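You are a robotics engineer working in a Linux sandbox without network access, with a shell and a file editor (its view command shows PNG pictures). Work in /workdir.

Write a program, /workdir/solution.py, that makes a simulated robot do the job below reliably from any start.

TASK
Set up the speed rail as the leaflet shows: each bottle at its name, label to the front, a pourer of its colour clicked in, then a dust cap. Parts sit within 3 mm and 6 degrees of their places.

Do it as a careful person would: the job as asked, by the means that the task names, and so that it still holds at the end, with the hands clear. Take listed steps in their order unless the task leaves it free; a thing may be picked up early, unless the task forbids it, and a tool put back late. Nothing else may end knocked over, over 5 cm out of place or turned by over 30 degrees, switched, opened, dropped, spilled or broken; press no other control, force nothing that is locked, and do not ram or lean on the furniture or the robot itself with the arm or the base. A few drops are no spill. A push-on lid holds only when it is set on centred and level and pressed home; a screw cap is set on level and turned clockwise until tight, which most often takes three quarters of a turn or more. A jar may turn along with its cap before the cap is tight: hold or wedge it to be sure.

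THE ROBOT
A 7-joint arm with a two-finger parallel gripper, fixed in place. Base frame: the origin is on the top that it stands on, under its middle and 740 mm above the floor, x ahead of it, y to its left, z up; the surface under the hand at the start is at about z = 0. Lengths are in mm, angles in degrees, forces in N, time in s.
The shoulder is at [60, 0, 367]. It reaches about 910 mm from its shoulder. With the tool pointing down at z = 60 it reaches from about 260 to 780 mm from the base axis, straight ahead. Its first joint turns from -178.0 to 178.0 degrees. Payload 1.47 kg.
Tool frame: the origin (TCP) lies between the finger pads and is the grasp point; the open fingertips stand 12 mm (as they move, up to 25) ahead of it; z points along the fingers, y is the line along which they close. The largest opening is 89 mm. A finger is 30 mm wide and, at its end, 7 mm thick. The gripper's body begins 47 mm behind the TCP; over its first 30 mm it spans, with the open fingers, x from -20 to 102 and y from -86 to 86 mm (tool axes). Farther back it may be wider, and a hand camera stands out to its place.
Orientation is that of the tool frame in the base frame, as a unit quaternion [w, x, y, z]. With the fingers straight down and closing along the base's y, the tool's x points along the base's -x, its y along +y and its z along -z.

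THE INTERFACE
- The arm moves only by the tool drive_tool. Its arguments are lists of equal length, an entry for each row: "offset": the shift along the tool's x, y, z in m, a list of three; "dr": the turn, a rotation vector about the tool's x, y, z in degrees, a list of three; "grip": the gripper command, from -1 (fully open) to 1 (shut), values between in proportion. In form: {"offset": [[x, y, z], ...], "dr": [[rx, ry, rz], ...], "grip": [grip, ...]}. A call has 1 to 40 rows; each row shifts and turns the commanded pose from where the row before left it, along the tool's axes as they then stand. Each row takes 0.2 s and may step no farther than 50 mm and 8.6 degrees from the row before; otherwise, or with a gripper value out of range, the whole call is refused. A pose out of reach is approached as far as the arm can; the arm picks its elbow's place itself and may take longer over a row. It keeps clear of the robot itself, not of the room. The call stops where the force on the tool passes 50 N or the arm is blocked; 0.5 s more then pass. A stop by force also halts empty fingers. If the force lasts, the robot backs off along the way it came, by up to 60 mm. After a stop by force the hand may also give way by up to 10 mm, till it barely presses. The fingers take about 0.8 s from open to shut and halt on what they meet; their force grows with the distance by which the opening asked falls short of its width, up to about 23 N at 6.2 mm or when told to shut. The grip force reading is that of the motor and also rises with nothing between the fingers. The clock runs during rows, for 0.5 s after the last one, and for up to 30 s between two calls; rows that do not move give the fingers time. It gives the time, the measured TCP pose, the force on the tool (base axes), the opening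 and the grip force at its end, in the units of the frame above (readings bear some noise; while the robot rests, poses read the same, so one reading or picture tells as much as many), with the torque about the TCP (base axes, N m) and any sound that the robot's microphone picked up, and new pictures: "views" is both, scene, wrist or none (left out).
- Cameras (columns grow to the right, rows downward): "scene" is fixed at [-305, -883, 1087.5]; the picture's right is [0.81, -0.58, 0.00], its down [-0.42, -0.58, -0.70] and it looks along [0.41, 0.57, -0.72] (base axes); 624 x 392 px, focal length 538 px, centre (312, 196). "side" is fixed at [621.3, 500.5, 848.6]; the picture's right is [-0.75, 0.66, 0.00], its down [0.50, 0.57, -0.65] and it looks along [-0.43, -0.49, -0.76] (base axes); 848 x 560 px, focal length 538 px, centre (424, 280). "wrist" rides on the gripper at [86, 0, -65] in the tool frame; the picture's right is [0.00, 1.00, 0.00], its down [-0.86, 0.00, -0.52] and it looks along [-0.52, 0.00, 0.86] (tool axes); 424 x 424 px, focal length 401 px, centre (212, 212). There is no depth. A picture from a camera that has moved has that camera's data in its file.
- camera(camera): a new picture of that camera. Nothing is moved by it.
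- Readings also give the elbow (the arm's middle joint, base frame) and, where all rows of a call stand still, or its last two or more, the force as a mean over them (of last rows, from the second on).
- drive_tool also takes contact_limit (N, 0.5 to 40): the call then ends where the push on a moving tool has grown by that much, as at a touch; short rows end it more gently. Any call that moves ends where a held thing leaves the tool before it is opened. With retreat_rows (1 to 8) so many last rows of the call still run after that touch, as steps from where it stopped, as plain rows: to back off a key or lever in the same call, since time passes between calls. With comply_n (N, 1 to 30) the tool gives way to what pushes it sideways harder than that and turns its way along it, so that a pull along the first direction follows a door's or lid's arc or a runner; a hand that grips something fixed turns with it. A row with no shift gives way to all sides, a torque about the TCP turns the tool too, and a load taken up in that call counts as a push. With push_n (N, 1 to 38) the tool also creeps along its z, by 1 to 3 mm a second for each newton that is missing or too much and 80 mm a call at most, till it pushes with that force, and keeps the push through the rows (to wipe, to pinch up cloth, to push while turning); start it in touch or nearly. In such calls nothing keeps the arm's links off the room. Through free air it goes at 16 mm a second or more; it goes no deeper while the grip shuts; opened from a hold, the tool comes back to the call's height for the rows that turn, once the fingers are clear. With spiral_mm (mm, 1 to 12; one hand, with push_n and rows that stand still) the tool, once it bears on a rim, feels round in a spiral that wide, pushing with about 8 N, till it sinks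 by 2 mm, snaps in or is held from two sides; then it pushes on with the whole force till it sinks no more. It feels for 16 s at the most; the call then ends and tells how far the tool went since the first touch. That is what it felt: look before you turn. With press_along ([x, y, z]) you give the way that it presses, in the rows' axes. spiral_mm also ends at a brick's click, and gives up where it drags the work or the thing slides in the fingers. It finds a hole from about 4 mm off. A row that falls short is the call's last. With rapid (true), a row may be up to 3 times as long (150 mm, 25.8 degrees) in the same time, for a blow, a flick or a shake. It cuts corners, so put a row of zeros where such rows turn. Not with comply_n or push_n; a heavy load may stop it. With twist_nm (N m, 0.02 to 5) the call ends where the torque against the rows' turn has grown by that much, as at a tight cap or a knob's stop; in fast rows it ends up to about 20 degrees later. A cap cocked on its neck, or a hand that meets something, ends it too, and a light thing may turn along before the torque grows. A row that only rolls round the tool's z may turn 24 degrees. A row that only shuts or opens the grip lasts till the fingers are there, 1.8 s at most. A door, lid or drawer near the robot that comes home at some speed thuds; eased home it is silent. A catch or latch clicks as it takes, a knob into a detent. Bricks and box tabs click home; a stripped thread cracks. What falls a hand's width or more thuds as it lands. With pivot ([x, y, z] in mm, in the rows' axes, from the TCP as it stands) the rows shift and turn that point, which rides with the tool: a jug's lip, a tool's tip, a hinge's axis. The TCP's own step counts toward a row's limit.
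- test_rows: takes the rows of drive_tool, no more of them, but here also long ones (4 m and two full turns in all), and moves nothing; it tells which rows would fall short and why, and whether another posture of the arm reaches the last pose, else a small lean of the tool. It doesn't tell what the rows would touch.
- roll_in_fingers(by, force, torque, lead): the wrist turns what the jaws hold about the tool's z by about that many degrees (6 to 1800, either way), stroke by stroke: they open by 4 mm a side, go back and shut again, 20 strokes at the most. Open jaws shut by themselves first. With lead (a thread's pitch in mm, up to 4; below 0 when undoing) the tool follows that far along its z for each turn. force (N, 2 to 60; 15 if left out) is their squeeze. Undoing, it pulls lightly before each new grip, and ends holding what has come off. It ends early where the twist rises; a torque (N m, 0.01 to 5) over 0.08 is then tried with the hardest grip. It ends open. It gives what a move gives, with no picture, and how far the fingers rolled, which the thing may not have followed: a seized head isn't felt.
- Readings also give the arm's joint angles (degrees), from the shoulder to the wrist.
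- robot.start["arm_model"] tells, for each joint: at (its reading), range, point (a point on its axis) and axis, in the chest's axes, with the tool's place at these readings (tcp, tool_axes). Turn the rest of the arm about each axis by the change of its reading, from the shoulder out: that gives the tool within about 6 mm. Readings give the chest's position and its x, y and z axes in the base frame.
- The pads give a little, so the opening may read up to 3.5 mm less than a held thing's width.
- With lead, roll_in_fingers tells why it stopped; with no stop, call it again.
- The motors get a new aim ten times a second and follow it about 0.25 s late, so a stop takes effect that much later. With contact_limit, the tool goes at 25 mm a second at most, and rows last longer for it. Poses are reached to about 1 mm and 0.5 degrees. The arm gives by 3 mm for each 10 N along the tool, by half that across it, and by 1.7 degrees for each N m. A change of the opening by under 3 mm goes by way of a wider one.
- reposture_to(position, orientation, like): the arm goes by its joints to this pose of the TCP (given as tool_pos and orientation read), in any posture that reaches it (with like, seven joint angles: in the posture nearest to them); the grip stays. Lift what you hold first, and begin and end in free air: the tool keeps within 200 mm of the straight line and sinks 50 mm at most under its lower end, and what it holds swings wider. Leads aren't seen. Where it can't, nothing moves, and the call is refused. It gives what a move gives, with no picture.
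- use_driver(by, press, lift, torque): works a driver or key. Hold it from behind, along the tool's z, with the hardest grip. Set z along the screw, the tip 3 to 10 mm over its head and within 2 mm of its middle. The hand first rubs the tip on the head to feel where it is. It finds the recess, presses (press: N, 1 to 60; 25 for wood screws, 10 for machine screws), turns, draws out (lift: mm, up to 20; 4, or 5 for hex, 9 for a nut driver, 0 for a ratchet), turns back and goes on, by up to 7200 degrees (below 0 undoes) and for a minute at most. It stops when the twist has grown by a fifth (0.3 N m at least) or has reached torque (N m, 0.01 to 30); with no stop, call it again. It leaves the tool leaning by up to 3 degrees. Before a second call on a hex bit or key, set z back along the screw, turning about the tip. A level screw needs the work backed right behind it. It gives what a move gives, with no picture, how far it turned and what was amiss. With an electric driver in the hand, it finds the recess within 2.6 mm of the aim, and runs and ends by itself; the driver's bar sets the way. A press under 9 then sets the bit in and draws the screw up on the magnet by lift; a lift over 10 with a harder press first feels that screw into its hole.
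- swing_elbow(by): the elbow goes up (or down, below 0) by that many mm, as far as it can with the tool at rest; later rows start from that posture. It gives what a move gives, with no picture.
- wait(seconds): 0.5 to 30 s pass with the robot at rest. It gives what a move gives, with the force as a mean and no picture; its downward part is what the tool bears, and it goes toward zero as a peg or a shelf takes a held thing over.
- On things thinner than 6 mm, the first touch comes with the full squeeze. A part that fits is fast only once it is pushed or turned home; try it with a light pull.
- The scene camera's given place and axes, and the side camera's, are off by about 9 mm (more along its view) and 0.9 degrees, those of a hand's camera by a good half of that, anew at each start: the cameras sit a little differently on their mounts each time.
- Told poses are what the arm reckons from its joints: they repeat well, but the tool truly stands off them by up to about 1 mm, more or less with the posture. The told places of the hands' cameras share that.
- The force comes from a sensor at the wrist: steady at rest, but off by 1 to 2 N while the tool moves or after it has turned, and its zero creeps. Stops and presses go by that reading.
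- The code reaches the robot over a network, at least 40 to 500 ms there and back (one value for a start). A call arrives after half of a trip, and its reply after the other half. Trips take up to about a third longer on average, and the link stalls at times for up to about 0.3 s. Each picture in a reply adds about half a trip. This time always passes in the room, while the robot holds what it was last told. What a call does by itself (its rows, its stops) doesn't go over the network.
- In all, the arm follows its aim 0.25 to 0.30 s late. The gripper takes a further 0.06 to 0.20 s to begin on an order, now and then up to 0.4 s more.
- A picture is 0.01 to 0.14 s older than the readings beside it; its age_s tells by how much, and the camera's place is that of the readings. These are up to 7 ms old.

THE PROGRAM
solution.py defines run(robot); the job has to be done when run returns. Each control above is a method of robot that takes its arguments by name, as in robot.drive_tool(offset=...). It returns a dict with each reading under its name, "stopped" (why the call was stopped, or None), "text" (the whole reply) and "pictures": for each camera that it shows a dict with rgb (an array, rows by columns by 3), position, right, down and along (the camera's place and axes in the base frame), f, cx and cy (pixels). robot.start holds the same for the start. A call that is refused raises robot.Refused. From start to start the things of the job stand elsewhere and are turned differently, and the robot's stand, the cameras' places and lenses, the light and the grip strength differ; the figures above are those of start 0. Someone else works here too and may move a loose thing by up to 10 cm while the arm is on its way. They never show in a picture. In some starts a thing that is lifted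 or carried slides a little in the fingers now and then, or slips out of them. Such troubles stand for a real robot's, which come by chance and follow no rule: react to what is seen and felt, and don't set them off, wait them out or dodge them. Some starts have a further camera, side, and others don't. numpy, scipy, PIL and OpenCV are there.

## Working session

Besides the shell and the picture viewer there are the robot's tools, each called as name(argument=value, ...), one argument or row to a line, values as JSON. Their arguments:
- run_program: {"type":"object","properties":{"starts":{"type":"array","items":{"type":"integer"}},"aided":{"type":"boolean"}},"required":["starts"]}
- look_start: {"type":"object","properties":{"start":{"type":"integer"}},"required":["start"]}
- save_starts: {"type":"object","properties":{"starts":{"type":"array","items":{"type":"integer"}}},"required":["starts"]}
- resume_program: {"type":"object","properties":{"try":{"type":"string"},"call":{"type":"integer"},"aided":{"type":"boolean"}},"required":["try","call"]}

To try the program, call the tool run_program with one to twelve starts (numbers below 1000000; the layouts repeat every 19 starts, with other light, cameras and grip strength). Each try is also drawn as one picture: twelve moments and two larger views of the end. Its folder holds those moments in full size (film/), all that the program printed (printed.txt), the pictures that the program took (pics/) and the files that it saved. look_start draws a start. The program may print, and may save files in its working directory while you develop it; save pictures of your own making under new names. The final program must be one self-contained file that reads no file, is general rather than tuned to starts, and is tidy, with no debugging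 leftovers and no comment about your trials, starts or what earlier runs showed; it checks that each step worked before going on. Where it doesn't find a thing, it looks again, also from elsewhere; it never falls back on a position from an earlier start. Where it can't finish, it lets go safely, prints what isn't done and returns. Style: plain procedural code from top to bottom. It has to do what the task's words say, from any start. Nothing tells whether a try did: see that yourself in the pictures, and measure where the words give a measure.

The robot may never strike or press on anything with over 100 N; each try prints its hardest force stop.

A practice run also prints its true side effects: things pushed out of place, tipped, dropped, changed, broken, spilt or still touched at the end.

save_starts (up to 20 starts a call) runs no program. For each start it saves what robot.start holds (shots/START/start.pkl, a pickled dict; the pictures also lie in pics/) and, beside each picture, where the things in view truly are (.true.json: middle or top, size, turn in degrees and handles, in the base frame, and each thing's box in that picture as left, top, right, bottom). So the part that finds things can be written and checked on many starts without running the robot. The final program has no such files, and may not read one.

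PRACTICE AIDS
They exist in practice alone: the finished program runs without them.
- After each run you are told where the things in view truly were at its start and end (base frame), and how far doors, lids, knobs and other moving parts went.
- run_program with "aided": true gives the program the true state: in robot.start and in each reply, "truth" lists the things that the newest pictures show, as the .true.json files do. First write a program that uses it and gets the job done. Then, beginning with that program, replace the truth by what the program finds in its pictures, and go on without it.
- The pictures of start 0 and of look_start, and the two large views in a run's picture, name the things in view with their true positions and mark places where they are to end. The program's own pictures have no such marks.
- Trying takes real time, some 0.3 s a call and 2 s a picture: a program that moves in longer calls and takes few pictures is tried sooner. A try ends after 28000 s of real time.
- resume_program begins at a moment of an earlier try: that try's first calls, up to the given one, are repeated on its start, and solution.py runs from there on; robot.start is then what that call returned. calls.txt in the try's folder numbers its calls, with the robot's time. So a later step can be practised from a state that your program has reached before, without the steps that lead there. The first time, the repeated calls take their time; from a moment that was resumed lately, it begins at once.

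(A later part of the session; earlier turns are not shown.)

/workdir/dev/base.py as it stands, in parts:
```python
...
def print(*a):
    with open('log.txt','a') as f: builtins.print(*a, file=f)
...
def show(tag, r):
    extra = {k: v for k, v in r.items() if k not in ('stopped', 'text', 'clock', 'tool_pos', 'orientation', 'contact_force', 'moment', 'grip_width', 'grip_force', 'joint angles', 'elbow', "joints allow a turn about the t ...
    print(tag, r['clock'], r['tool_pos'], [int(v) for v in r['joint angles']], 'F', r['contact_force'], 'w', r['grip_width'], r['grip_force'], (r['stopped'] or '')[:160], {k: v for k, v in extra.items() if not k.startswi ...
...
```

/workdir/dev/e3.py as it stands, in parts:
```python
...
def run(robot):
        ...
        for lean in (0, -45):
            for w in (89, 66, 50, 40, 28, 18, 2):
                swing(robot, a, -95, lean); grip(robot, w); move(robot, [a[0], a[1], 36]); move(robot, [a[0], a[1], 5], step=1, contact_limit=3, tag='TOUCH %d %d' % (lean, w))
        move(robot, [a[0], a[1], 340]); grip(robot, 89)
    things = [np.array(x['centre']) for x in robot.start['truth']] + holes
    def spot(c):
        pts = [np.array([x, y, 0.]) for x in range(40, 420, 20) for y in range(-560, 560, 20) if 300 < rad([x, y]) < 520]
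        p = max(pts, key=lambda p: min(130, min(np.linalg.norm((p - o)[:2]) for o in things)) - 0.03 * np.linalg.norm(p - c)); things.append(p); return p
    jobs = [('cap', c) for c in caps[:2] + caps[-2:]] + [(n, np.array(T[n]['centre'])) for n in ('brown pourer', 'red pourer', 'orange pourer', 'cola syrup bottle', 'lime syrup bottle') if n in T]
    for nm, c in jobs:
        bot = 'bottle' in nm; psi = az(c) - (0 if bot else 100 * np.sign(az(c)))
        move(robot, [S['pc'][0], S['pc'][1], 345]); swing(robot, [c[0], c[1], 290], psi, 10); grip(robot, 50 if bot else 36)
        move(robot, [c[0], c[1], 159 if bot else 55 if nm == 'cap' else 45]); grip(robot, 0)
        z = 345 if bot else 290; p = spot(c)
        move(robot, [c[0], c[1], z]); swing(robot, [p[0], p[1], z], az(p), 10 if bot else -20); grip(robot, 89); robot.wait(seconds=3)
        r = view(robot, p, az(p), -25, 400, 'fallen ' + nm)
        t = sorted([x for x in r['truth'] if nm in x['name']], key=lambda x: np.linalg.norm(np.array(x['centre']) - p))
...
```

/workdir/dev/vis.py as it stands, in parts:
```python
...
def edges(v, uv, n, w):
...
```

View /workdir/tmp/m.png

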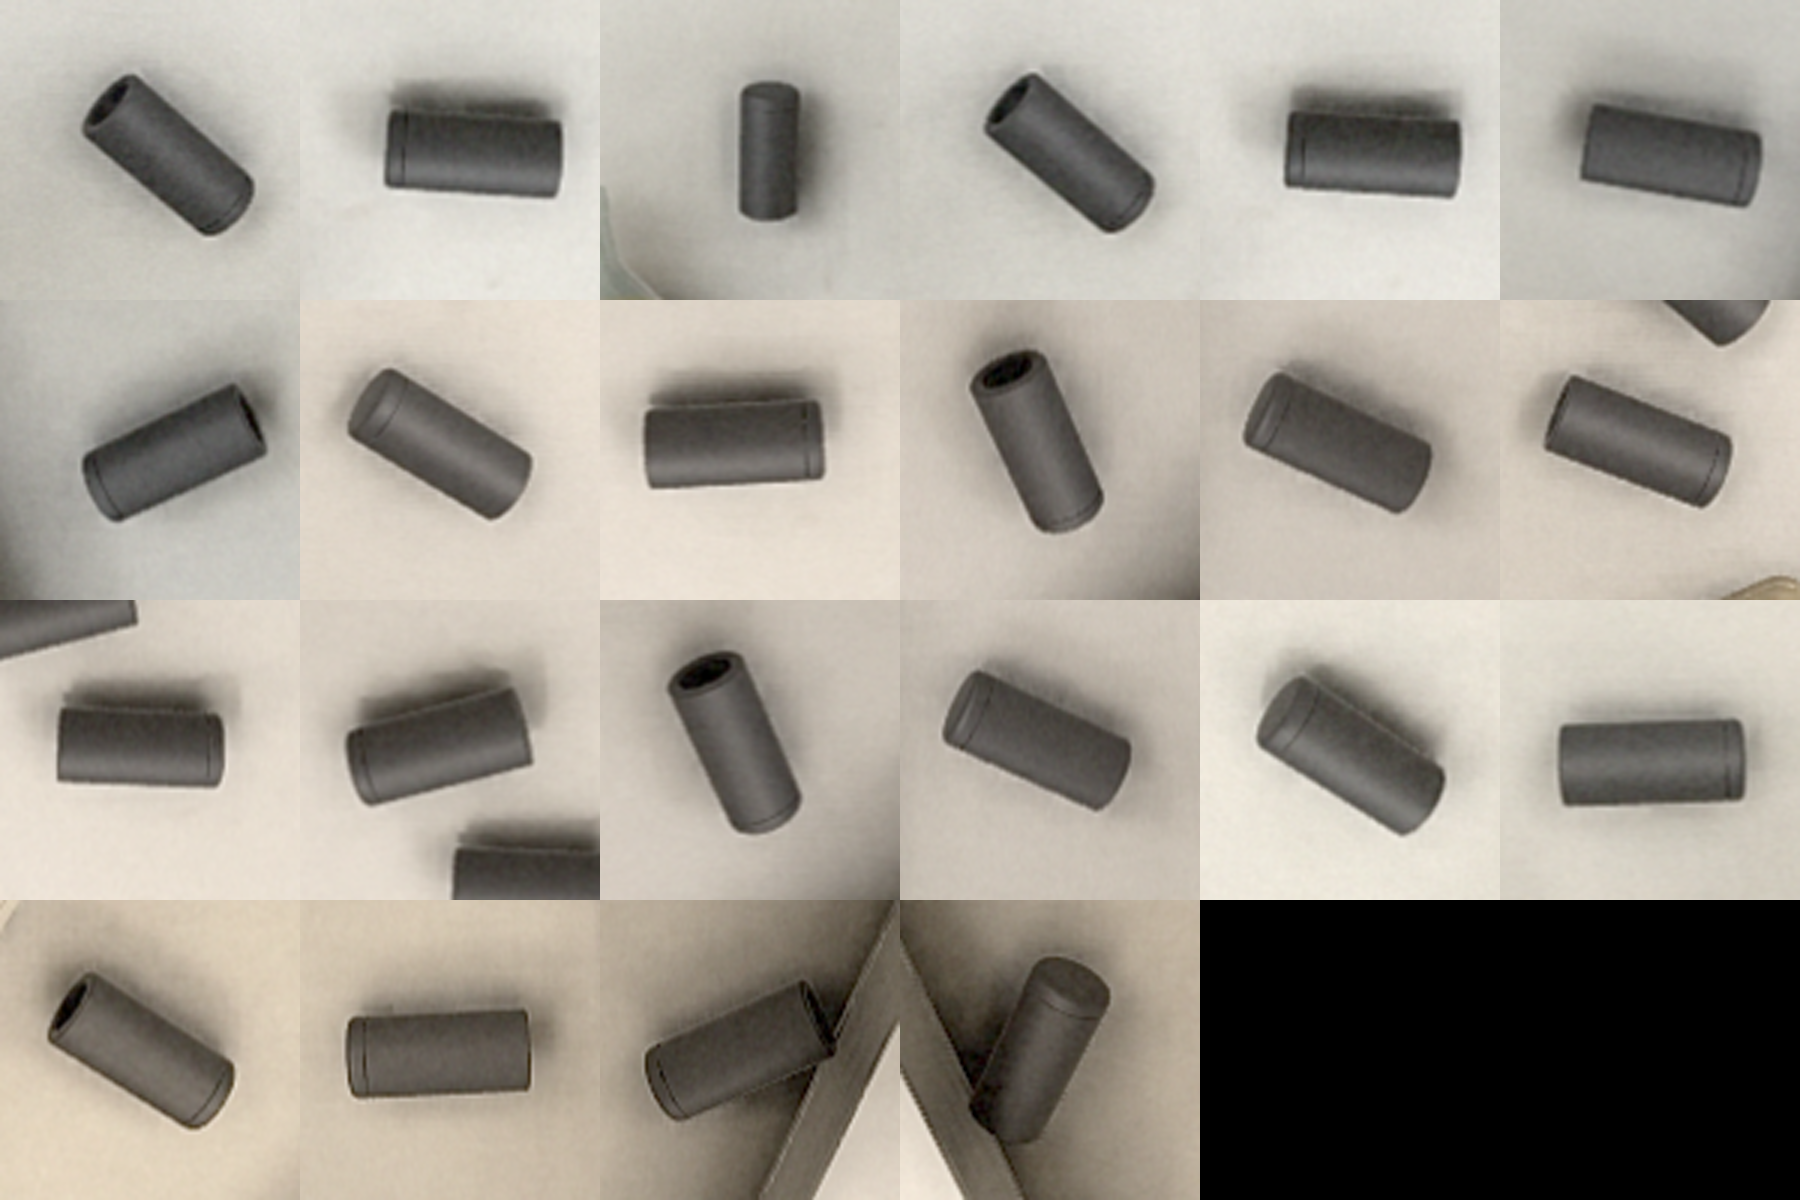

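```bash
cd /workdir
cat > dev/p0_head.py <<'E'
"""Set up the speed rail: six bottles, then their pourers, then the dust caps.

Lengths are in mm, angles in degrees, places in the base frame. A part is a dict
with its kind, its colour, the middle of its underside (foot) and its axis. The
hand's attitude is a heading (the way its camera side faces) and a lean (of the
wrist toward that side), so the fingers always close along a level line.
"""
import cv2
import numpy as np
from scipy import ndimage
from scipy.optimize import least_squares
from scipy.spatial.distance import cdist
from scipy.spatial.transform import Rotation

# The leaflet's order, from left to right as seen from the front.
SYRUPS = ['cola', 'orange', 'berry', 'lime', 'tonic', 'lemon']
COLOURS = ['brown', 'orange', 'red', 'green', 'blue', 'yellow']

RAIL_SIZE = np.array([444.0, 84.0, 42.0])
WELL_PITCH, WELL_RADIUS = 72.0, 27.5
LABEL_HALF_ANGLE = 55.0

# Each kind is a solid of revolution; heights count from its foot.
#   profile: (height, radius) of the opaque body;  rims, flanks: its sharp outlines
#   core: (from, to, radius) of the coloured piece;  balls: its bulk, for clearance
#   rests: (height of the core's middle, tilt) in which it may be met
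#   seat: the foot's height once it is in place
SHAPES = {
    'bottle': dict(profile=[(0, 24), (100, 24.5), (112, 23)], rims=[(112, 23)], flanks=[(40, 100)],
                   core=(15, 112, 24), rests=[(64, 0), (25, 90)], seat=6.0,
                   balls=[(20, 27), (48, 27), (76, 27), (102, 27), (130, 15), (146, 15)]),
    'pourer': dict(profile=[(0, 8), (19.9, 8), (20, 14), (29.5, 14), (32, 11.5), (32.1, 5.5), (66, 3.3)],
                   rims=[(20, 14), (29.5, 14), (66, 3.3)], flanks=[(21, 29), (42, 64)],
                   core=(20, 31, 14), rests=[(30, 0), (14, 90)], seat=142.0,
                   balls=[(9, 9), (26, 15), (44, 6), (53, 5), (62, 5)]),
    'cap': dict(profile=[(0, 9.5), (39.5, 9.3), (41, 8)], rims=[(0, 9.5), (40, 9)], flanks=[(2, 38)],
                core=(0, 41, 9.5), rests=[(32.5, 0), (10, 90)], seat=174.0,
                balls=[(8, 10), (21, 10), (34, 10)]),
}

UP = np.array([0.0, 0.0, 1.0])
SHOULDER = np.array([60.0, 0.0, 367.0])
OPEN = 88.8
EYE = np.array([86.0, 0.0, -65.0])
GAZE = np.array([-0.517, 0.0, 0.856])

# What is known so far of the robot and of the room.
hand = {}
room = {}


# ---------------------------------------------------------------- geometry

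def unit(v):
    return v / np.maximum(np.linalg.norm(v, axis=-1, keepdims=True), 1e-9)


def wrap(angle):
    return (angle + 180) % 360 - 180


def ramp(x, low, high):
    return np.clip((x - low) / (high - low), 0, 1)


def toward(angle):
    a = np.radians(angle)
    return np.stack([np.cos(a), np.sin(a), np.zeros_like(a)], -1)


def bearing(v):
    return np.degrees(np.arctan2(v[..., 1], v[..., 0]))


def span(v):
    """Length of v as seen from above."""
    return np.hypot(v[..., 0], v[..., 1])


def azimuth(p):
    return bearing(p - SHOULDER)


def at_height(p, z):
    return np.array([p[0], p[1], z], float)


def polar(angle, radius, z):
    return at_height(SHOULDER + radius * toward(angle), z)


def turn(vector):
    return Rotation.from_rotvec(vector, degrees=True).as_matrix()


def attitude(heading, lean):
    return Rotation.from_euler('ZY', [heading, lean], degrees=True).as_matrix() * [1, -1, -1]


def middle(part):
    low, high, _ = SHAPES[part['kind']]['core']
    return part['foot'] + part['axis'] * (low + high) / 2


def tilt(part):
    return np.degrees(np.arccos(np.clip(part['axis'][2], -1, 1)))


def wells(rail):
    """Middles of the six wells' mouths for a rail at (x, y, yaw)."""
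    return at_height(rail, RAIL_SIZE[2]) + toward(rail[2]) * WELL_PITCH * (np.arange(6)[:, None] - 2.5)


def finger_reach(opening):
    """How far the fingertips stand ahead of the TCP."""
    return 25.3 - 13.3 * (opening / OPEN) ** 3


E
cat > dev/p1_vision.py <<'E'
# ---------------------------------------------------------------- pictures

def make_view(picture, position, rotation, opening):
    """A hand-camera picture with its told pose and a mask of what the fingers leave free."""
    axes = Rotation.from_matrix(np.array([picture['right'], picture['down'], picture['along']]).T).as_matrix()
    view = dict(rgb=np.asarray(picture['rgb'], np.float32), axes=axes, f=picture['f'],
                place=position + axes @ [0, -40.0, -100.1], tool=(position, rotation),
                centre=np.array([picture['cx'], picture['cy']]) - 0.5)
    view['free'] = np.ones(view['rgb'].shape[:2], np.float32)
    tip = finger_reach(opening)
    for side in (-1, 1):
        for inner, outer, back, front in ((-1, 9, -38, 1), (3, 18, -45, -15), (-1, 60, -60, -36)):
            box = np.array([[x, side * (opening / 2 + y), tip + z]
                            for x in (-16, 16) for y in (inner, outer) for z in (back, front)])
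            corners = project(view, position + box @ rotation.T)
            cv2.fillConvexPoly(view['free'], cv2.convexHull(corners.astype(np.int32)), 0)
    return view


def camera_pose(view, mount=None):
    mount = room['mount'] if mount is None else mount
    return view['place'] + view['axes'] @ mount[:3], view['axes'] @ turn(mount[3:])


def project(view, points, mount=None):
    eye, axes = camera_pose(view, mount)
    local = (points - eye) @ axes
    return view['centre'] + view['f'] * local[..., :2] / np.maximum(local[..., 2:], 1)


def sample(image, pixels):
    where = [pixels[..., 1], pixels[..., 0]]
    if image.ndim == 2:
        return ndimage.map_coordinates(image, where, order=1)
    return np.stack([ndimage.map_coordinates(image[..., k], where, order=1, mode='nearest') for k in range(3)], -1)


def table_white(views):
    pixels = np.concatenate([view['rgb'][::4, ::4].reshape(-1, 3) for view in views])
    light = pixels.sum(1)
    low, high = np.percentile(light, [50, 90])
    return np.median(pixels[(light >= low) & (light <= high)], 0)


def colour_map(view, kind, colour):
    """How well each pixel fits a part of that kind and colour, from 0 to 1."""
    if (kind, colour) not in view:
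        rgb = cv2.GaussianBlur(view['rgb'], (0, 0), 1.0) / room['white']
        hue, sat, val = cv2.split(cv2.cvtColor(rgb.astype(np.float32), cv2.COLOR_RGB2HSV))
        if colour == 'black':
            fit = ramp(val, 0.56, 0.42) * ramp(sat * val, 0.08, 0.045)
        else:
            centre, width, pale, strong = dict(
                brown=(18, 24, 0.09, 0.22), orange=(22, 12, 0.33, 0.5), red=(-4, 13, 0.24, 0.42),
                green=(115, 40, 0.15, 0.3), blue=(220, 25, 0.2, 0.38), yellow=(50, 12, 0.34, 0.52))[colour]
            least = pale if kind == 'bottle' else strong
            fit = ramp(np.abs(wrap(hue - centre)), 1.2 * width, 0.8 * width) * ramp(sat, 0.75 * least, 1.2 * least)
            if colour == 'brown':
                fit *= ramp(val, 0.72, 0.55) * ramp(sat * val, 0.3, 0.22)
            if colour == 'orange':
                fit *= ramp(sat * val, 0.18, 0.26)
        view[kind, colour] = fit
    return view[kind, colour]


def edge_profiles(view, points, tangents, reach):
    """Pixels and normals of outline points, with the edge strength at half-pixel steps across them."""
    pixels = project(view, points)
    along = unit(project(view, points + 0.2 * tangents) - pixels)
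    normals = along[:, ::-1] * [1, -1]
    steps = np.arange(-2 * reach, 2 * reach + 1) / 2
    lines = pixels[:, None] + steps[:, None] * normals[:, None]
    rgb = sum(sample(view['rgb'], lines + k * along[:, None]) for k in (-1, 0, 1)) / 3
    slope = ndimage.gaussian_filter1d(np.sqrt(rgb / room['white'] + 0.02), 1.4, axis=1, order=1, mode='nearest')
    return pixels, normals, 100 * np.linalg.norm(slope, axis=2) * sample(view['free'], lines)


def nearest_edges(strength, expected, width):
    """For each profile, the offset of the best edge near the expected one, and a weight for it."""
    steps = (np.arange(1, strength.shape[1] - 1) - strength.shape[1] // 2) / 2
    left, mid, right = strength[:, :-2], strength[:, 1:-1], strength[:, 2:]
    miss = (steps - np.reshape(expected, (-1, 1))) / width
    worth = mid * (mid > left) * (mid >= right) * (left * right > 0) * np.exp(-miss ** 2 / 2) * (np.abs(miss) < 2)
    best = np.arange(len(mid)), worth.argmax(1)
    bend = np.minimum(left[best] - 2 * mid[best] + right[best], -1e-6)
    offsets = steps[best[1]] + np.clip((left[best] - right[best]) / bend / 4, -0.25, 0.25)
    return offsets, ramp(mid[best], 0.5, 2.0) * (worth[best] > 0)


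# ---------------------------------------------------------------- the rail, the camera's mount, the leaflet

def find_rail(views):
    """The rail's (x, y, yaw) from its row of six round wells, or None."""
    cell = 2.0
    xs, ys = np.arange(-100, 700, cell), np.arange(-600, 600, cell)
    plane = np.stack(np.meshgrid(xs, ys, RAIL_SIZE[2:], indexing='ij'), -1)[:, :, 0]
    total, count = 0, 0.5
    for view in views:
        pixels = project(view, plane)
        grey = sample(np.log(view['rgb'].mean(2) / room['white'].mean() + 0.1), pixels)
        free = ndimage.minimum_filter(sample(view['free'], pixels), 7)
        slope = np.stack([ndimage.gaussian_filter(grey, 1.2, order=o) * free for o in ((1, 0), (0, 1))], -1)
        for ray in toward(np.arange(0, 360, 15.0))[:, :2]:
            shift = np.round(-ray * WELL_RADIUS / cell).astype(int)
            total = total + np.roll(np.clip(slope @ ray / 0.04, -0.3, 1), shift, (0, 1)) / 24
        count = count + free
    roundness = total / count
    peaks = np.argwhere((roundness == ndimage.maximum_filter(roundness, 15)) & (roundness > 0.25))
    best, rail = 0.3, None
    for peak in peaks:
        yaws = np.arange(0, 360, 0.5)
        for first in range(3):
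            row = peak + toward(yaws)[:, None, :2] * (np.arange(6)[:, None] - first) * WELL_PITCH / cell
            scores = sample(roundness, row[..., ::-1])
            scores = (scores.mean(1) + scores.min(1)) / 2
            k = scores.argmax()
            if scores[k] > best:
                best, rail = scores[k], np.append(row[k].mean(0) * cell + [xs[0], ys[0]], yaws[k])
    if rail is not None and abs(wrap(rail[2] + 90 - azimuth(at_height(rail, 0)))) > 90:
        rail[2] -= 180
    return rail


def calibrate(views, open_views):
    """Fit the rail and the camera's mount together, to the wells' rims and the open fingers' edges."""
    rays = np.tile(toward(np.arange(0, 360, 7.5)), (6, 1))
    still = dict(open_views[0], rgb=np.median([view['rgb'] for view in open_views], 0))
    still['free'] = np.ones_like(still['free'])
    position, rotation = still['tool']
    marks = np.array([[(15, side * (47.5 + k), 10.7), (3 * k, side * 43.35, 9)]
                      for side in (-1, 1) for k in (-1, 0, 1)]).reshape(-1, 3) @ rotation.T + position
    mark_lines = np.tile(rotation.T[[1, 0]], (6, 1))

    def rims(rail):
        return np.repeat(wells(rail), len(rays) // 6, 0) + WELL_RADIUS * rays

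    def misfit(x):
        return np.concatenate([x[:3] / 8, x[3:6] / 0.8] + [
            ((project(view, marks if view is still else rims(x[6:]), x[:6]) - found) * normals).sum(1) * weights
            for view, found, normals, weights in seen])

    for width in (12, 8, 5, 3, 2, 2):
        seen = []
        for view in views + [still]:
            points, lines = (marks, mark_lines) if view is still else (rims(room['rail']), np.cross(UP, rays))
            search = max(width, 6) if view is still else width
            pixels, normals, strength = edge_profiles(view, points, lines, search + 2)
            offsets, weights = nearest_edges(strength, 0, search)
            if view is still:
                weights = weights * (width < 8) / 2
            elif width < 4:
                weights = weights * ((unit(camera_pose(view)[0] - points) * rays).sum(1) > -0.1) / 2
            seen.append((view, pixels + offsets[:, None] * normals, normals, weights))
        fit = least_squares(misfit, np.append(room['mount'], room['rail']), loss='soft_l1', f_scale=width / 8)
        room['mount'], room['rail'] = fit.x[:6], fit.x[6:]
    errors = np.abs(fit.fun[fit.fun != 0])
    return len(errors) > 200 and np.median(errors) < 0.2


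def find_leaflet(views):
    """The leaflet's slanted board as a box (middle, axes, half sizes), from its print seen twice, or None."""
    sift, points = cv2.SIFT_create(contrastThreshold=0.02), []
    greys = [np.clip((view['rgb'] / room['white']).mean(2) * 200, 0, 255).astype(np.uint8) for view in views]
    spots = [sift.detectAndCompute(grey, view['free'].astype(np.uint8)) for grey, view in zip(greys, views)]
    for k in range(len(views) - 1):
        if min(len(spots[k][0]), len(spots[k + 1][0])) < 2:
            continue
        for match, second in cv2.BFMatcher().knnMatch(spots[k][1], spots[k + 1][1], k=2):
            if match.distance > 0.8 * second.distance:
                continue
            eyes, rays = [], []
            for j, index in ((k, match.queryIdx), (k + 1, match.trainIdx)):
                eye, axes = camera_pose(views[j])
                eyes.append(eye)
                rays.append(axes @ np.append(spots[j][0][index].pt - views[j]['centre'], views[j]['f']))
            depth = np.linalg.lstsq(np.array([rays[0], -rays[1]]).T, eyes[1] - eyes[0], rcond=None)[0]
            ends = np.array(eyes) + depth[:, None] * rays
            if np.linalg.norm(ends[0] - ends[1]) < 3 and 15 < ends[0, 2] < 350 and span(ends[0] - SHOULDER) > 250:
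                points.append(ends.mean(0))
    points, flat = np.array(points), []
    if len(points) < 20:
        return None
    for a, b, c in points[np.random.default_rng(0).integers(len(points), size=(400, 3))]:
        normal = unit(np.cross(b - a, c - a))
        near = points[np.abs((points - a) @ normal) < 4]
        if 0.15 < abs(normal[2]) < 0.8 and len(near) > len(flat):
            flat = near
    if len(flat) < 20:
        return None
    flat = flat[np.sort(cdist(flat, flat), 1)[:, 4] < 70]
    normal = np.linalg.svd(flat - flat.mean(0))[2][2]
    across = unit(np.cross(UP, normal * np.sign(normal[2])))
    axes = np.array([across, np.cross(normal * np.sign(normal[2]), across), normal * np.sign(normal[2])]).T
    low, high = (flat @ axes).min(0) - [30, 80, 5], (flat @ axes).max(0) + [30, 20, 0]
    return axes @ (low + high) / 2, axes, (high - low) / 2


# ---------------------------------------------------------------- finding and measuring parts

def colour_scores(kind, colour, middles, axes, views):
    """For each guess, how much more of the colour lies inside the core's outline than around it."""
    low, high, radius = SHAPES[kind]['core']
    half = (high - low) / 2
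    arc = np.radians([20, 65, 115, 160, 200, 245, 295, 340])
    sideways = np.append(np.cos(arc), [1, 1, 1, -1, -1, -1])[:, None]
    endways = np.append(np.sin(arc), np.zeros(6))[:, None]
    lengthways = np.append(np.sign(np.sin(arc)), [-0.6, 0, 0.6] * 2)[:, None]
    total, count = 0, 0.15
    for view in views:
        sight = unit(camera_pose(view)[0] - middles)
        side = unit(np.cross(axes, sight))
        end = np.cross(axes, side) * np.sign((axes * sight).sum(1, keepdims=True))
        means, shares = [], []
        for margins in ((-0.6, -0.22), (0.3,)):
            points = np.concatenate([
                middles[:, None] + axes[:, None] * lengthways * max(half + m * radius, 0)
                + (side[:, None] * sideways + end[:, None] * endways) * radius * (1 + m) for m in margins], 1)
            pixels = project(view, points)
            free = sample(view['free'], pixels)
            means.append((sample(colour_map(view, kind, colour), pixels) * free).sum(1) / (free.sum(1) + 1e-6))
            shares.append(free.mean(1))
        weight = ramp(np.minimum(*shares), 0.4, 0.9)
        total, count = total + weight * (means[0] - means[1]), count + weight
    return total / count


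def search(kind, colour, views, around=SHOULDER, radius=800.0):
    """Likely parts of that kind and colour within the radius, standing or lying; the best first."""
    low, high, girth = SHAPES[kind]['core']
    steps = np.arange(-radius, radius + 1, girth / 3)
    grid = np.stack(np.meshgrid(steps, steps, [0.0], indexing='ij'), -1).reshape(-1, 3)
    grid = grid[span(grid) <= radius]
    guesses = []
    for height, slant in SHAPES[kind]['rests']:
        middles = grid + at_height(around, height)
        total, count = 0, 0.15
        for view in views:
            size = girth * view['f'] / max(camera_pose(view)[0][2] - height, 100)
            fit = colour_map(view, kind, colour) * view['free']
            blob = ndimage.uniform_filter(fit, int(size)) - 0.8 * ndimage.uniform_filter(fit, int(6 * size))
            pixels = project(view, middles)
            total, count = total + sample(blob, pixels), count + sample(view['free'], pixels)
        likely = np.argsort(-total / count)[:2500]
        middles = middles[likely[(total / count)[likely] > 0.15]]
        for axis in toward(np.arange(0, 180, 15.0)) if slant else [UP]:
            scores = colour_scores(kind, colour, middles, np.tile(axis, (len(middles), 1)), views)
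            guesses += [(score, place, axis) for score, place in zip(scores, middles) if score > 0.25]
    found = []
    for score, place, axis in sorted(guesses, key=lambda guess: -guess[0]):
        if all(span(place - middle(part)) > 2.2 * girth or axis[2] != part['axis'][2] for part in found):
            found.append(dict(kind=kind, colour=colour, foot=place - axis * (low + high) / 2, axis=axis, score=score))
            if len(found) == (30 if kind == 'cap' else 6):
                break
    return found


def outline(part, eye):
    """Points on the part's edges that the eye can see, with their tangents."""
    shape, axis = SHAPES[part['kind']], part['axis']
    heights, radii = np.array(shape['profile']).T
    eye_height = (eye - part['foot']) @ axis
    near = unit(eye - part['foot'] - eye_height * axis)
    frame = np.array([near, np.cross(axis, near), axis])
    eye = frame @ (eye - part['foot'])
    points, tangents = [], []
    for height, radius in shape['rims']:
        rays = toward(np.linspace(0, 360, int(2.4 * radius), endpoint=False))
        points.append(radius * rays + height * UP)
        tangents.append(np.cross(UP, rays))
    for low, high in shape['flanks']:
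        z = np.linspace(low, high, 3 + int((high - low) / 6))
        r = np.interp(z, heights, radii)
        taper = (r[-1] - r[0]) / (high - low)
        cosine = (r + taper * (eye[2] - z)) / max(eye[0], 1e-6)
        grazed = np.abs(cosine) < 0.9
        for side in (-1, 1):
            rays = toward(side * np.degrees(np.arccos(cosine[grazed])))
            points.append(r[grazed, None] * rays + z[grazed, None] * UP)
            tangents.append(UP + taper * rays)
    points, tangents = np.concatenate(points), np.concatenate(tangents)
    way = points[:, None] + unit(eye - points)[:, None] * np.geomspace(1, 60, 16)[:, None]
    seen = (span(way) > np.interp(way[..., 2], heights, radii, left=0, right=0) - 0.15).all(1)
    return part['foot'] + points[seen] @ frame, tangents[seen] @ frame


def freedoms(shifts, turns, frame=np.eye(3)):
    """The ways in which a part may be off, each as large as is likely, along and about a frame's axes."""
    return np.diag(np.append(shifts, turns).astype(float)) @ np.kron(np.eye(2), frame.T)


def refine(part, views, ways, slack=5.0):
    """The part moved so that its outline lies on the pictures' edges; 'support' is the share that does."""
    centre, amounts = middle(part), np.zeros(len(ways))
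    for width in (None, None, 2.0, 1.5, 1.0, 1.0):
        change = amounts @ ways
        spin = turn(change[3:])
        moved = dict(part, foot=centre + change[:3] + spin @ (part['foot'] - centre), axis=spin @ part['axis'])
        rows, gaps, trust, support = [np.zeros((0, len(ways)))], [[]], [[]], []
        for view in views:
            eye = camera_pose(view)[0]
            points, tangents = outline(moved, eye)
            free = sample(view['free'], project(view, points)) > 0.9
            if free.sum() < max(10, 0.35 * len(free)):
                continue
            points, tangents = points[free], tangents[free]
            reach = 0 if width else int(slack * view['f'] / np.linalg.norm(eye - centre)) + 1
            pixels, normals, strength = edge_profiles(view, points, tangents, reach + 4)
            shifts = np.mgrid[-reach:reach + 1, -reach:reach + 1].reshape(2, -1).T
            shifts = shifts[span(shifts) <= reach]
            columns = np.round(2 * (shifts @ normals.T + reach + 4)).astype(int)
            votes = np.sqrt(np.minimum(strength, 5))[np.arange(len(points)), columns].mean(1)
            shift = shifts[np.argmax(votes * (1 - 0.15 * span(shifts) / max(reach, 1)))]
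            offsets, weights = nearest_edges(strength, normals @ shift, width or 1.5)
            motions = ways[:, None, :3] + np.cross(np.radians(ways[:, None, 3:]), points - middle(moved))
            rows.append(((project(view, points + 0.01 * motions) - pixels) * normals).sum(2).T * 100)
            gaps.append(offsets)
            trust.append(weights)
            support.append(np.mean(weights * (np.abs(offsets) < 0.6 + 200 / np.linalg.norm(eye - centre))))
        rows, gaps, trust = np.concatenate(rows), np.concatenate(gaps), np.concatenate(trust)
        weights = trust
        for _ in range(4):
            step = np.linalg.solve(rows.T * weights @ rows + np.eye(len(ways)), rows.T * weights @ gaps - amounts)
            weights = trust / (1 + (gaps - rows @ step) ** 2)
        amounts = amounts + step
    moved['support'] = np.mean(support) if support else 0.0
    moved['score'] = colour_scores(part['kind'], part['colour'], middle(moved)[None], moved['axis'][None], views)[0]
    return moved


E
cat > dev/off.py <<'E'
import numpy as np, pickle, glob, cv2, sys, time, os
exec(''.join(open(f).read() for f in sorted(glob.glob('/workdir/dev/p[0-9]_*.py'))))
RUNS = sorted(glob.glob('/workdir/runs/00[89]_*/')); DROPS = sorted(glob.glob('/workdir/runs/010_*/'))
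np.set_printoptions(suppress=True, linewidth=200, precision=2)
def load(d, pref=None):
    out = []
    for f in sorted(glob.glob(d + 'shot*.pkl')):
        s = pickle.load(open(f, 'rb')); s['n'] = int(f[-7:-4])
        if pref is None or s['tag'].startswith(pref): out.append(s)
    return out
def mk(s): return dict(make_view(s['pic'], s['p'], s['R'], s['w']), s=s)
def tr(s, name): return [x for x in s['truth'] if name in x['name']]
def setup(d): room.update(pickle.load(open('/workdir/tmp/R.pkl', 'rb'))[d])
def crop(v, parts, c, half=60, out=300):
    uv = project(v, c); sc = out / (2 * half)
    im = (255 * np.clip(v['rgb'] / room['white'] * 0.8, 0, 1) ** 0.7).astype(np.uint8)[..., ::-1]
    im = cv2.warpAffine(im, np.array([[sc, 0, out / 2 - sc * uv[0]], [0, sc, out / 2 - sc * uv[1]]]), (out, out), flags=cv2.INTER_CUBIC)
    for p, col in zip(parts, [(255, 0, 255), (0, 255, 0), (255, 255, 0)]):
        for q in project(v, outline(p, camera_pose(v)[0])[0]): cv2.circle(im, tuple(np.round(((q - uv) * sc + out / 2) * 16).astype(int)), 16, col, -1, cv2.LINE_AA, 4)
    return np.ascontiguousarray(im[::-1, ::-1])
def mont(ims, cols):
    ims = list(ims)
    while len(ims) % cols: ims.append(ims[0] * 0)
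    cv2.imwrite('/workdir/tmp/m.png', np.vstack([np.hstack(ims[i:i + cols]) for i in range(0, len(ims), cols)]))
E
cat > dev/t1.py <<'E'
from off import *
R = {}
for d in RUNS + DROPS:
    t0 = time.time(); room.clear(); room['mount'] = np.zeros(6)
    sv = [mk(s) for s in load(d, 'survey')]; rv = [mk(s) for s in load(d, 'rail')]
    room['white'] = table_white(sv)
    room['rail'] = r0 = find_rail(sv); t = tr(rv[0]['s'], 'rail')[0]; T = np.array([*t['centre'][:2], t['yaw']])
    t1 = time.time(); ok = calibrate(rv + sv, rv + sv); t2 = time.time()
    L = room['leaflet'] = find_leaflet(sv)
    print(d[-9:], wrap(r0 - T), ok, wrap(room['rail'] - T), room['mount'], 'L', L[0].round(), L[1][:, 2], L[2].round(), np.round([t1 - t0, t2 - t1, time.time() - t2], 1))
    R[d] = dict(room)
pickle.dump(R, open('/workdir/tmp/R.pkl', 'wb'))
E
cd dev; python t1.py
```

```text
8_start0/ [-1.71 -3.06 -0.5 ] True [0.67 0.02 0.27] [-3.94 -2.06 -4.36 -0.18 -0.28 -0.25] L [465. -40.  43.] [-0.86 -0.02  0.51] [168. 108.   6.] [0.6 0.6 0.3]
_start11/ [2.62 4.17 1.  ] True [0.73 0.69 0.03] [  2.89   1.35 -12.2    0.19   0.3    0.58] L [ 468. -263.  115.] [-0.66  0.56  0.5 ] [214. 187.   6.] [0.5 0.5 0.3]
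8_start2/ [-3.87 -5.33 -1.5 ] True [ 0.85  1.   -0.4 ] [-4.54 -7.92 -4.16  0.14  0.06  0.5 ] L [471. 114. 111.] [-0.86 -0.02  0.51] [220. 179.   6.] [0.5 0.6 0.3]
8_start8/ [-0.94 -2.51 -0.5 ] True [ 0.52  0.1  -0.09] [-1.1   0.31 -4.31  0.34 -0.14  0.11] L [510.  27. 101.] [-0.84  0.22  0.5 ] [229. 178.   7.] [0.5 0.5 0.3]
_start12/ [-2.86  7.03  2.  ] True [0.28 0.1  0.09] [ 3.34 -2.92  3.44  0.16  0.5   0.32] L [ 526. -105.  117.] [-0.86 -0.12  0.5 ] [200. 176.   5.] [0.4 0.5 0.3]
_start13/ [4.51 7.09 0.  ] True [ 0.3   0.07 -0.18] [ 1.88  2.6  -5.01 -0.18  0.37 -0.57] L [521. -22. 111.] [-0.86  0.1   0.5 ] [221. 190.   6.] [0.4 0.6 0.3]
_start14/ [-1.42 -0.25  0.  ] True [-0.81 -0.28 -0.51] [ 0.94 -1.99 -0.89 -0.19  0.    0.05] L [471.  43.  44.] [-0.85  0.09  0.51] [170. 100.   4.] [0.5 0.6 0.3]
_start16/ [-1.06  2.    0.5 ] True [-0.28 -0.54 -0.35] [ 5.05 -1.02  0.52  0.12 -0.15 -0.03] L [514. -43. 106.] [-0.87  0.05  0.5 ] [209. 185.   5.] [0.5 0.6 0.3]
_start17/ [-3.94 -2.49 -0.5 ] True [-0.45 -0.23 -0.27] [ 1.92  0.3   5.99  0.38 -0.22  0.5 ] L [515. 163. 111.] [-0.86 -0.02  0.51] [158. 179.   4.] [0.5 0.6 0.3]
9_start4/ [5.08 4.23 0.5 ] True [-0.21  0.29  0.26] [-2.56  3.76  0.09 -0.29  0.47  0.14] L [487.  33.  45.] [-0.85 -0.09  0.51] [209. 104.   6.] [0.5 0.6 0.3]
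9_start6/ [-2.49  1.39  0.  ] True [-0.28  0.34  0.14] [-2.15  0.18 -0.27  0.34  0.21  0.14] L [542. -37. 119.] [-0.87 -0.02  0.5 ] [206. 191.   6.] [0.5 0.6 0.3]
0_start0/ [-0.17 -2.96 -0.5 ] True [ 0.7  -0.11  0.23] [-4.14 -1.99 -4.34 -0.17 -0.22 -0.22] L [469. -48.  49.] [-0.87 -0.01  0.49] [181.  98.   4.] [0.5 0.6 0.3]
0_start3/ [-1.42  0.93  0.  ] True [-0.37 -0.77 -0.58] [ 2.05  2.31 -0.71  0.18  0.14  0.72] L [520. 159. 109.] [-0.87 -0.01  0.5 ] [208. 179.   5.] [0.5 0.6 0.3]
0_start7/ [-1.55  2.17  1.5 ] True [ 0.15 -0.02  0.11] [-3.07 -3.41  9.09 -0.27  0.62  0.05] L [485.  33.  42.] [-0.86  0.03  0.51] [214. 105.   6.] [0.5 0.5 0.3]
0_start9/ [-0.59  0.2  -0.5 ] True [-0.03  0.48 -0.28] [ 2.98  0.33  3.85  0.08 -0.17  0.22] L [ 496. -102.   65.] [-0.86 -0.05  0.5 ] [60. 85.  3.] [0.5 0.6 0.3]
```

```bash
cd /workdir/dev; python - <<'E'
s=open('p1_vision.py').read()
a=s.index("def find_leaflet"); b=s.index("# ---------------------------------------------------------------- finding and")
s=s[:a]+'''def raised_spots(views):
    """Places above the table of the small marks that two neighbouring views both show."""
    sift, seen, spots = cv2.SIFT_create(800, contrastThreshold=0.02), [], [np.zeros((0, 3))]
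    for view in views:
        grey = np.clip((view['rgb'] / room['white']).mean(2) * 200, 0, 255).astype(np.uint8)
        marks, looks = sift.detectAndCompute(grey, view['free'].astype(np.uint8))
        if marks:
            eye, axes = camera_pose(view)
            rays = np.array([np.append(mark.pt - view['centre'], view['f']) for mark in marks]) @ axes.T
            seen.append((eye, unit(rays), unit(looks)))
    for (eye_a, rays_a, looks_a), (eye_b, rays_b, looks_b) in zip(seen, seen[1:]):
        planes = unit(np.cross(eye_b - eye_a, rays_a))
        alike = looks_a @ looks_b.T * (np.abs(planes @ rays_b.T) < 0.006)
        rays_b = rays_b[alike.argmax(1)]
        crossing = np.cross(rays_a, rays_b)
        depths = (np.cross(eye_b - eye_a, rays_b) * crossing).sum(1) / ((crossing ** 2).sum(1) + 1e-12)
        spots.append((eye_a + depths[:, None] * rays_a)[alike.max(1) > 0.75])
    spots = np.concatenate(spots)
    return spots[(spots[:, 2] > 15) & (spots[:, 2] < 300) & (span(spots - SHOULDER) > 300)]


def find_leaflet(views):
    """The slanted board of the leaflet as a box (middle, axes, half sizes), or None."""
    spots, flat = raised_spots(views), []
    if len(spots) < 20:
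        return None
    for a, b, c in spots[np.random.default_rng(0).integers(len(spots), size=(1500, 3))]:
        normal = unit(np.cross(b - a, c - a))
        near = spots[np.abs((spots - a) @ normal) < 3]
        if 0.3 < abs(normal[2]) < 0.7 and len(near) > len(flat):
            flat = near
    if len(flat) < 20:
        return None
    flat = flat[np.argsort(np.sort(cdist(flat, flat), 1)[:, 4])[:int(0.92 * len(flat))]]
    normal = np.linalg.svd(flat - flat.mean(0))[2][2]
    normal = normal * np.sign(normal[2])
    across = unit(np.cross(UP, normal))
    upward = np.cross(normal, across)
    places = (flat - flat.mean(0)) @ across
    centre = flat.mean(0) + across * (places.min() + places.max()) / 2
    centre += upward * (LEAFLET_SIZE[1] / 2 - centre[2] / upward[2])
    half_width = max(LEAFLET_SIZE[0] - 20 - np.ptp(places) / 2, LEAFLET_SIZE[0] / 2)
    return centre, np.array([across, upward, normal]).T, np.array([half_width, LEAFLET_SIZE[1] / 2, 4])


'''+s[b:]
open('p1_vision.py','w').write(s)
s=open('p0_head.py').read()
s=s.replace("LABEL_HALF_ANGLE = 55.0\n","LABEL_HALF_ANGLE = 55.0\nLEAFLET_SIZE = (425.0, 305.0)\n")
open('p0_head.py','w').write(s)
s=open('t1.py').read()
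s=s.replace("R = {}","R = {}; ims = []").replace("print(d[-9:], wrap(r0 - T), ok, wrap(room['rail'] - T), room['mount'],","print(d[-9:],").replace("    R[d] =","""    g = np.stack(np.meshgrid(np.arange(-280, 280, 2.), np.arange(200, -180, -2.), [0.]), -1)[:, :, 0]; P = L[0] + g @ L[1].T
    w = [sample(v['free'], project(v, P))[..., None] for v in sv]; im = sum(sample(v['rgb'], project(v, P)) * k for v, k in zip(sv, w)) / (sum(w) + 1e-3) / room['white'] * 200
    im[(np.abs(np.abs(g[..., 0]) - L[2][0]) < 1.1) | (np.abs(np.abs(g[..., 1]) - L[2][1]) < 1.1)] = [255, 0, 0]; ims.append(np.clip(im, 0, 255).astype(np.uint8)[..., ::-1])
    R[d] =""")+"mont(ims, 5)\n"
open('t1.py','w').write(s)
E
python t1.py
```

```text
8_start0/ L [515. -74. 132.] [-0.87 -0.01  0.5 ] [214. 152.   4.] [0.5 0.6 0.4]
_start11/ L [ 462. -279.  132.] [-0.66  0.56  0.5 ] [212. 152.   4.] [0.4 0.6 0.3]
8_start2/ L [481. 117. 132.] [-0.87 -0.02  0.5 ] [212. 152.   4.] [0.5 0.6 0.4]
8_start8/ L [525.  24. 132.] [-0.84  0.22  0.5 ] [212. 152.   4.] [0.5 0.6 0.4]
_start12/ L [ 535. -128.  132.] [-0.86 -0.12  0.5 ] [212. 152.   4.] [0.5 0.6 0.3]
_start13/ L [529. -33. 132.] [-0.86  0.09  0.5 ] [212. 152.   4.] [0.4 0.6 0.4]
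_start14/ L [514. -14. 132.] [-0.86  0.09  0.5 ] [213. 152.   4.] [0.5 0.6 0.3]
_start16/ L [526. -57. 132.] [-0.86  0.05  0.5 ] [213. 152.   4.] [0.5 0.6 0.3]
_start17/ L [523. 172. 132.] [-0.86 -0.02  0.5 ] [221. 152.   4.] [0.5 0.6 0.3]
9_start4/ L [533.  52. 132.] [-0.86 -0.09  0.51] [213. 152.   4.] [0.5 0.6 0.3]
9_start6/ L [547. -32. 132.] [-0.87 -0.02  0.5 ] [224. 152.   4.] [0.5 0.6 0.3]
0_start0/ L [514. -94. 132.] [-0.86 -0.01  0.5 ] [212. 152.   4.] [0.5 0.6 0.4]
0_start3/ L [529. 169. 132.] [-0.87 -0.01  0.5 ] [212. 152.   4.] [0.5 0.6 0.3]
0_start7/ L [534.  24. 132.] [-0.86  0.03  0.5 ] [212. 152.   4.] [0.5 0.6 0.4]
0_start9/ L [524.  39. 132.] [-0.86 -0.05  0.5 ] [215. 152.   4.] [0.5 0.6 0.3]
```

View /workdir/tmp/m.png

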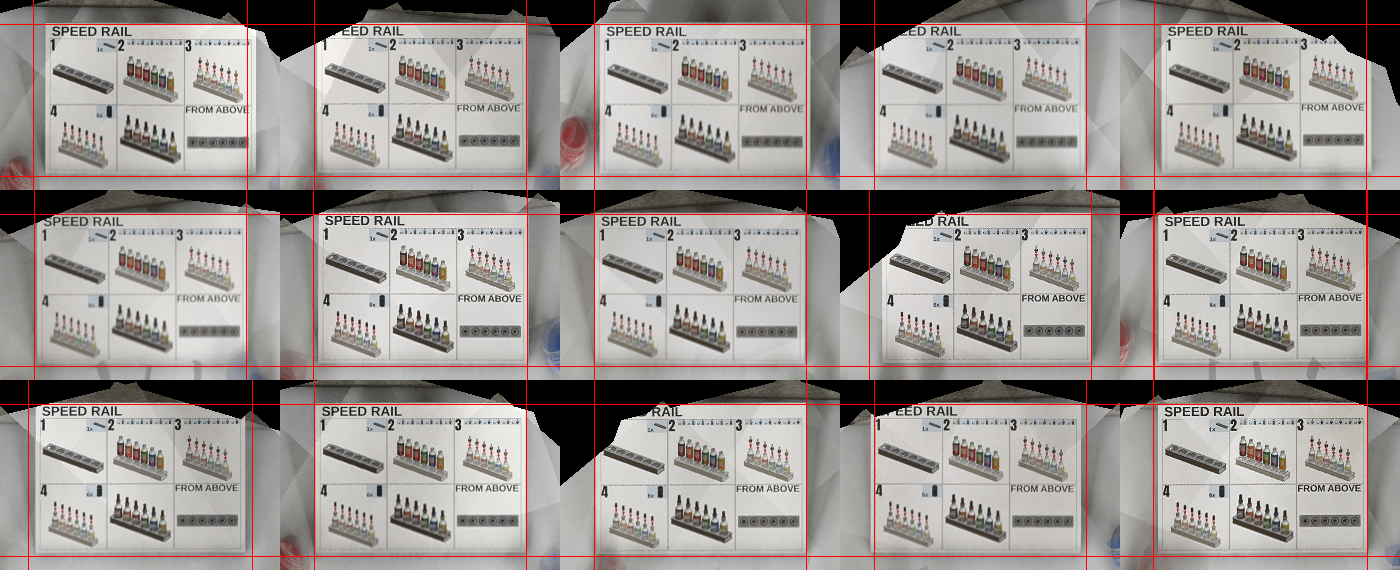

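```bash
cd /workdir/dev; sed -i 's/np.array(\[half_width, LEAFLET_SIZE\[1\] \/ 2, 4\])/np.array([half_width + 10, LEAFLET_SIZE[1] \/ 2, 4])/' p1_vision.py; cat > t2.py <<'E'
from off import *
def name(kind, col): return 'cap' if kind == 'cap' else col + ' pourer' if kind == 'pourer' else SYRUPS[COLOURS.index(col)] + ' syrup'
for d, tag in [(d, 'survey') for d in RUNS + DROPS[1:]] + [(d, 'again') for d in DROPS]:
    setup(d); sh = load(d, tag); sv = [mk(s) for s in sh]; t0 = time.time(); out = []
    for kind, col in [(k, c) for k in ('bottle', 'pourer') for c in COLOURS] + [('cap', 'black')]:
        F = search(kind, col, sv); T = {tuple(t['centre']): t for s in sh for t in tr(s, name(kind, col))}
        def mark(p):
            if not T: return '?'
            m = [t for t in T.values() if span(np.array(t['centre']) - middle(p)) < SHAPES[kind]['core'][2] * 1.6]
            return 'X' if not m else '' if (m[0]['tilt'] > 30) == (tilt(p) > 30) else 's'
        if kind == 'cap': F = [p for p in F if mark(p) != 's' or p['score'] > .6]
        out.append(col[:2] + ':' + ','.join('%d%s' % (100 * p['score'], mark(p)) for p in F[:9 if kind == 'cap' else 2]))
    print(d[-9:], ' '.join(out), round(time.time() - t0))
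E
python t2.py
```

```text
8_start0/ br:79,49X or:77,40s re:84,46s gr:84,42s bl:79,50X ye:70,47s br:76,72s or:88,82s re:90,81s gr:91?,82? bl:80?,76? ye:88?,82? bl:70,67,64X,63,61,61X,60,55X,54X 6
_start11/ br:71,40X or:62,42s re:85,40s gr:85,43s bl:79,52X ye:65,31s br:72,69s or:86,74s re:85,81s gr:91?,80? bl:85?,80? ye:85?,75? bl:93,84,83,75,72,71,61X,61X,52X 5
8_start2/ br:74,43X or:76,39s re:74,42s gr:90,45s bl:83,43X ye:84,44s br:79,73s or:83,77s re:83,81s gr:92?,79? bl:77?,75? ye:83?,80? bl:90,89,88,77,61X,60,60,54X,52X 5
8_start8/ br:75,42X or:77,39s re:72,40s gr:86,40s bl:86,44s ye:80,44s br:83,75s or:82,79s re:84s,82 gr:92?,83? bl:79?,78? ye:82?,81? bl:86,84,83,60,59X,58,57,51X,47X 5
_start12/ br:78,57X or:77,38s re:83,38s gr:85,42s bl:85,43s ye:73,38s br:65,63s or:87,82s re:84,80s gr:91?,79? bl:84?,82? ye:87?,80? bl:90,84,80,64,58,57X,55X,54,50X 5
_start13/ br:78,48s or:76,36s re:79,41s gr:87,39s bl:85,42s ye:80,43s br:83,78s or:83,82s re:87,81s gr:91?,82? bl:80?,74? ye:86?,84? bl:58,53,53,53,53X,52,51X,50X,49X 5
_start14/ br:80,46X or:68,38s re:88,44s gr:85,44s bl:82,42X ye:73,38s br:62,58s or:89,82s re:87,83s gr:92?,83? bl:88?,78? ye:87?,81? bl:89,80,80,69,69,68,61X,54X,52X 5
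_start16/ br:83,55X or:60,33s re:84,43s gr:84,43s bl:75,39s ye:77,51s br:67,66X or:86,82s re:85,82s gr:84?,82? bl:82?,78? ye:88?,81? bl:80,72,60,51,50X,46,46,44X,42X 5
_start17/ br:73,44s or:75,41s re:81,44s gr:86,43s bl:85,43s ye:80,43s br:77,70s or:84,84s re:88,80s gr:92?,81? bl:86?,79? ye:85?,82? bl:91,80,79,70,70,67,58X,56X,50X 5
9_start4/ br:84,47X or:81,40s re:79,41s gr:87,47s bl:81,37s ye:76,39s br:86,80s or:87,81s re:87,77s gr:91?,84? bl:81?,77? ye:81?,76? bl:91,84,84,77,74,61X,60,54X,49X 5
9_start6/ br:72,39X or:71,42s re:82,45s gr:89,44s bl:85,50X ye:69,36s br:85,77s or:86,82s re:86,84s gr:91?,83? bl:88?,82? ye:86?,83? bl:87,85,82,69,68,67,60X,54X,52X 5
0_start3/ br:74,57X or:87,38s re:81,41s gr:87,42s bl:84,40s ye:73,36s br:77,65s or:86s,82 re:87,76s gr:92?,82? bl:87?,83? ye:82?,82? bl:89,88,85,70,69,66,54X,48X,46X 6
0_start7/ br:80,52s or:70,39s re:85,44s gr:87,44s bl:77,39X ye:73,37s br:75,70s or:89,83s re:87,83s gr:88?,83? bl:89?,77? ye:88?,81? bl:87,87,85,65,63X,62,61,60X,58X 5
0_start9/ br:79,47s or:77,36s re:79,46s gr:92,44s bl:83,42s ye:69,40s br:77,75s or:89,81s re:91,83s gr:92?,80? bl:84?,80? ye:86?,81? bl:89,84,83,73,73,61,59X,59X,57X 5
0_start0/ br:51X,50X or:74,37s re:82,45s gr:88,43s bl:80,40s ye:76,55s br:86,70X or:91,64X re:40X,32X gr:90?,79? bl:80?,77? ye:91?,80? bl:86,85,73,70,70,65,52X,50X,50X 5
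0_start3/ br:63,60X or:80,38s re:77,41s gr:64,56X bl:83,39s ye:80,37s br:91,64s or:91,53s re:92,61s gr:91?,83? bl:84?,83? ye:86?,82? bl:88,86,81,77,61,57X,57X,55X,49X 5
0_start7/ br:58,53X or:72,38s re:83,45s gr:81,71X bl:78,38s ye:81,41s br:90,61X or:81,61s re:90,64s gr:90?,64? bl:88?,79? ye:87?,82? bl:80,79,75,65,59X,56,54,53X,48X 5
0_start9/ br:57,49X or:70,38s re:80,44s gr:75,54X bl:83,42s ye:71,39s br:54X,54X or:95,50s re:88,71s gr:92?,78? bl:86?,82? ye:84?,82? bl:89,87,84,61,57X,57X,56X,56X,55X 5
```

```bash
cd /workdir/dev; cat >> off.py <<'E'
def name(kind, col): return 'cap' if kind == 'cap' else col + ' pourer' if kind == 'pourer' else SYRUPS[COLOURS.index(col)] + ' syrup'
H = dict(bottle=156, pourer=66, cap=41)
def tpart(t, kind, col): return dict(kind=kind, colour=col, foot=np.array(t['centre']) - UP * H[kind] / 2, axis=UP)
E
cat > t3.py <<'E'
from off import *
ims = []
for d in (RUNS[0], RUNS[5], RUNS[8]):
    setup(d); sh = load(d)
    for kind, col, nm in (('bottle', 'green', 'lime'), ('pourer', 'red', 'red pourer'), ('cap', 'black', 'cap')):
        V = [mk([s for s in sh if s['tag'] == t + ' ' + nm][0]) for t in (('bottle', 'label', 'pre', 'grasp') if kind == 'bottle' else ('look', 'pre', 'grasp'))]
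        s = V[-2]['s']; t = min(tr(s, name(kind, col)), key=lambda t: span(np.array(t['centre']) - s['p'])); p0 = tpart(t, kind, col)
        p = refine(p0, V[:-1], freedoms([5, 5, 3], [0, 0, 0])); print(nm, p['foot'] - p0['foot'], p['support'], p['score'])
        q = refine(p, V[-1:], freedoms([5, 5, 3], [0, 0, 0])); print(nm, q['foot'] - p0['foot'], q['support'], q['score'])
        c = p['foot'] + UP * dict(bottle=100, pourer=33, cap=22)[kind]; hf = dict(bottle=130, pourer=80, cap=65)[kind]
        ims += [crop(V[-2], [p], c, hf, 330), crop(V[-1], [q], c, hf * 1.4, 330)]
mont(ims, 6)
E
python t3.py
```

```text
lime [ 0.5  -0.57 -0.32] 0.79512244 0.8558635
lime [2.75 0.81 1.92] 0.8746729 0.7694033
red pourer [-0.28  0.   -0.04] 0.94369674 0.7985391
red pourer [-0.52  3.91  2.54] 0.6968721 0.0
cap [-0.99 -0.76 -1.7 ] 0.92 0.8334353
cap [0.06 1.49 0.55] 1.0 0.2753827
lime [-0.2  -0.05 -0.75] 0.758991 0.83633065
lime [1.83 1.47 1.77] 0.9103674 0.71434003
red pourer [-0.83 -0.89 -0.44] 0.84634155 0.797485
red pourer [ 0.33 -2.58 -1.95] 0.6792122 0.0
cap [-0.3   2.28 -2.58] 0.97 0.88173264
cap [-1.69  0.2   0.25] 1.0 0.27513584
lime [ 0.56 -0.11 -0.27] 0.74147344 0.868784
lime [1.57 1.48 1.94] 0.797809 0.745455
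red pourer [-0.55 -1.25 -0.42] 0.85434556 0.7973421
red pourer [ 0.07 -3.59 -2.02] 0.6666667 0.0
cap [-0.09  0.46 -0.14] 0.94 0.9008027
cap [-1.3  -0.65  1.17] 0.95 0.6956521
```

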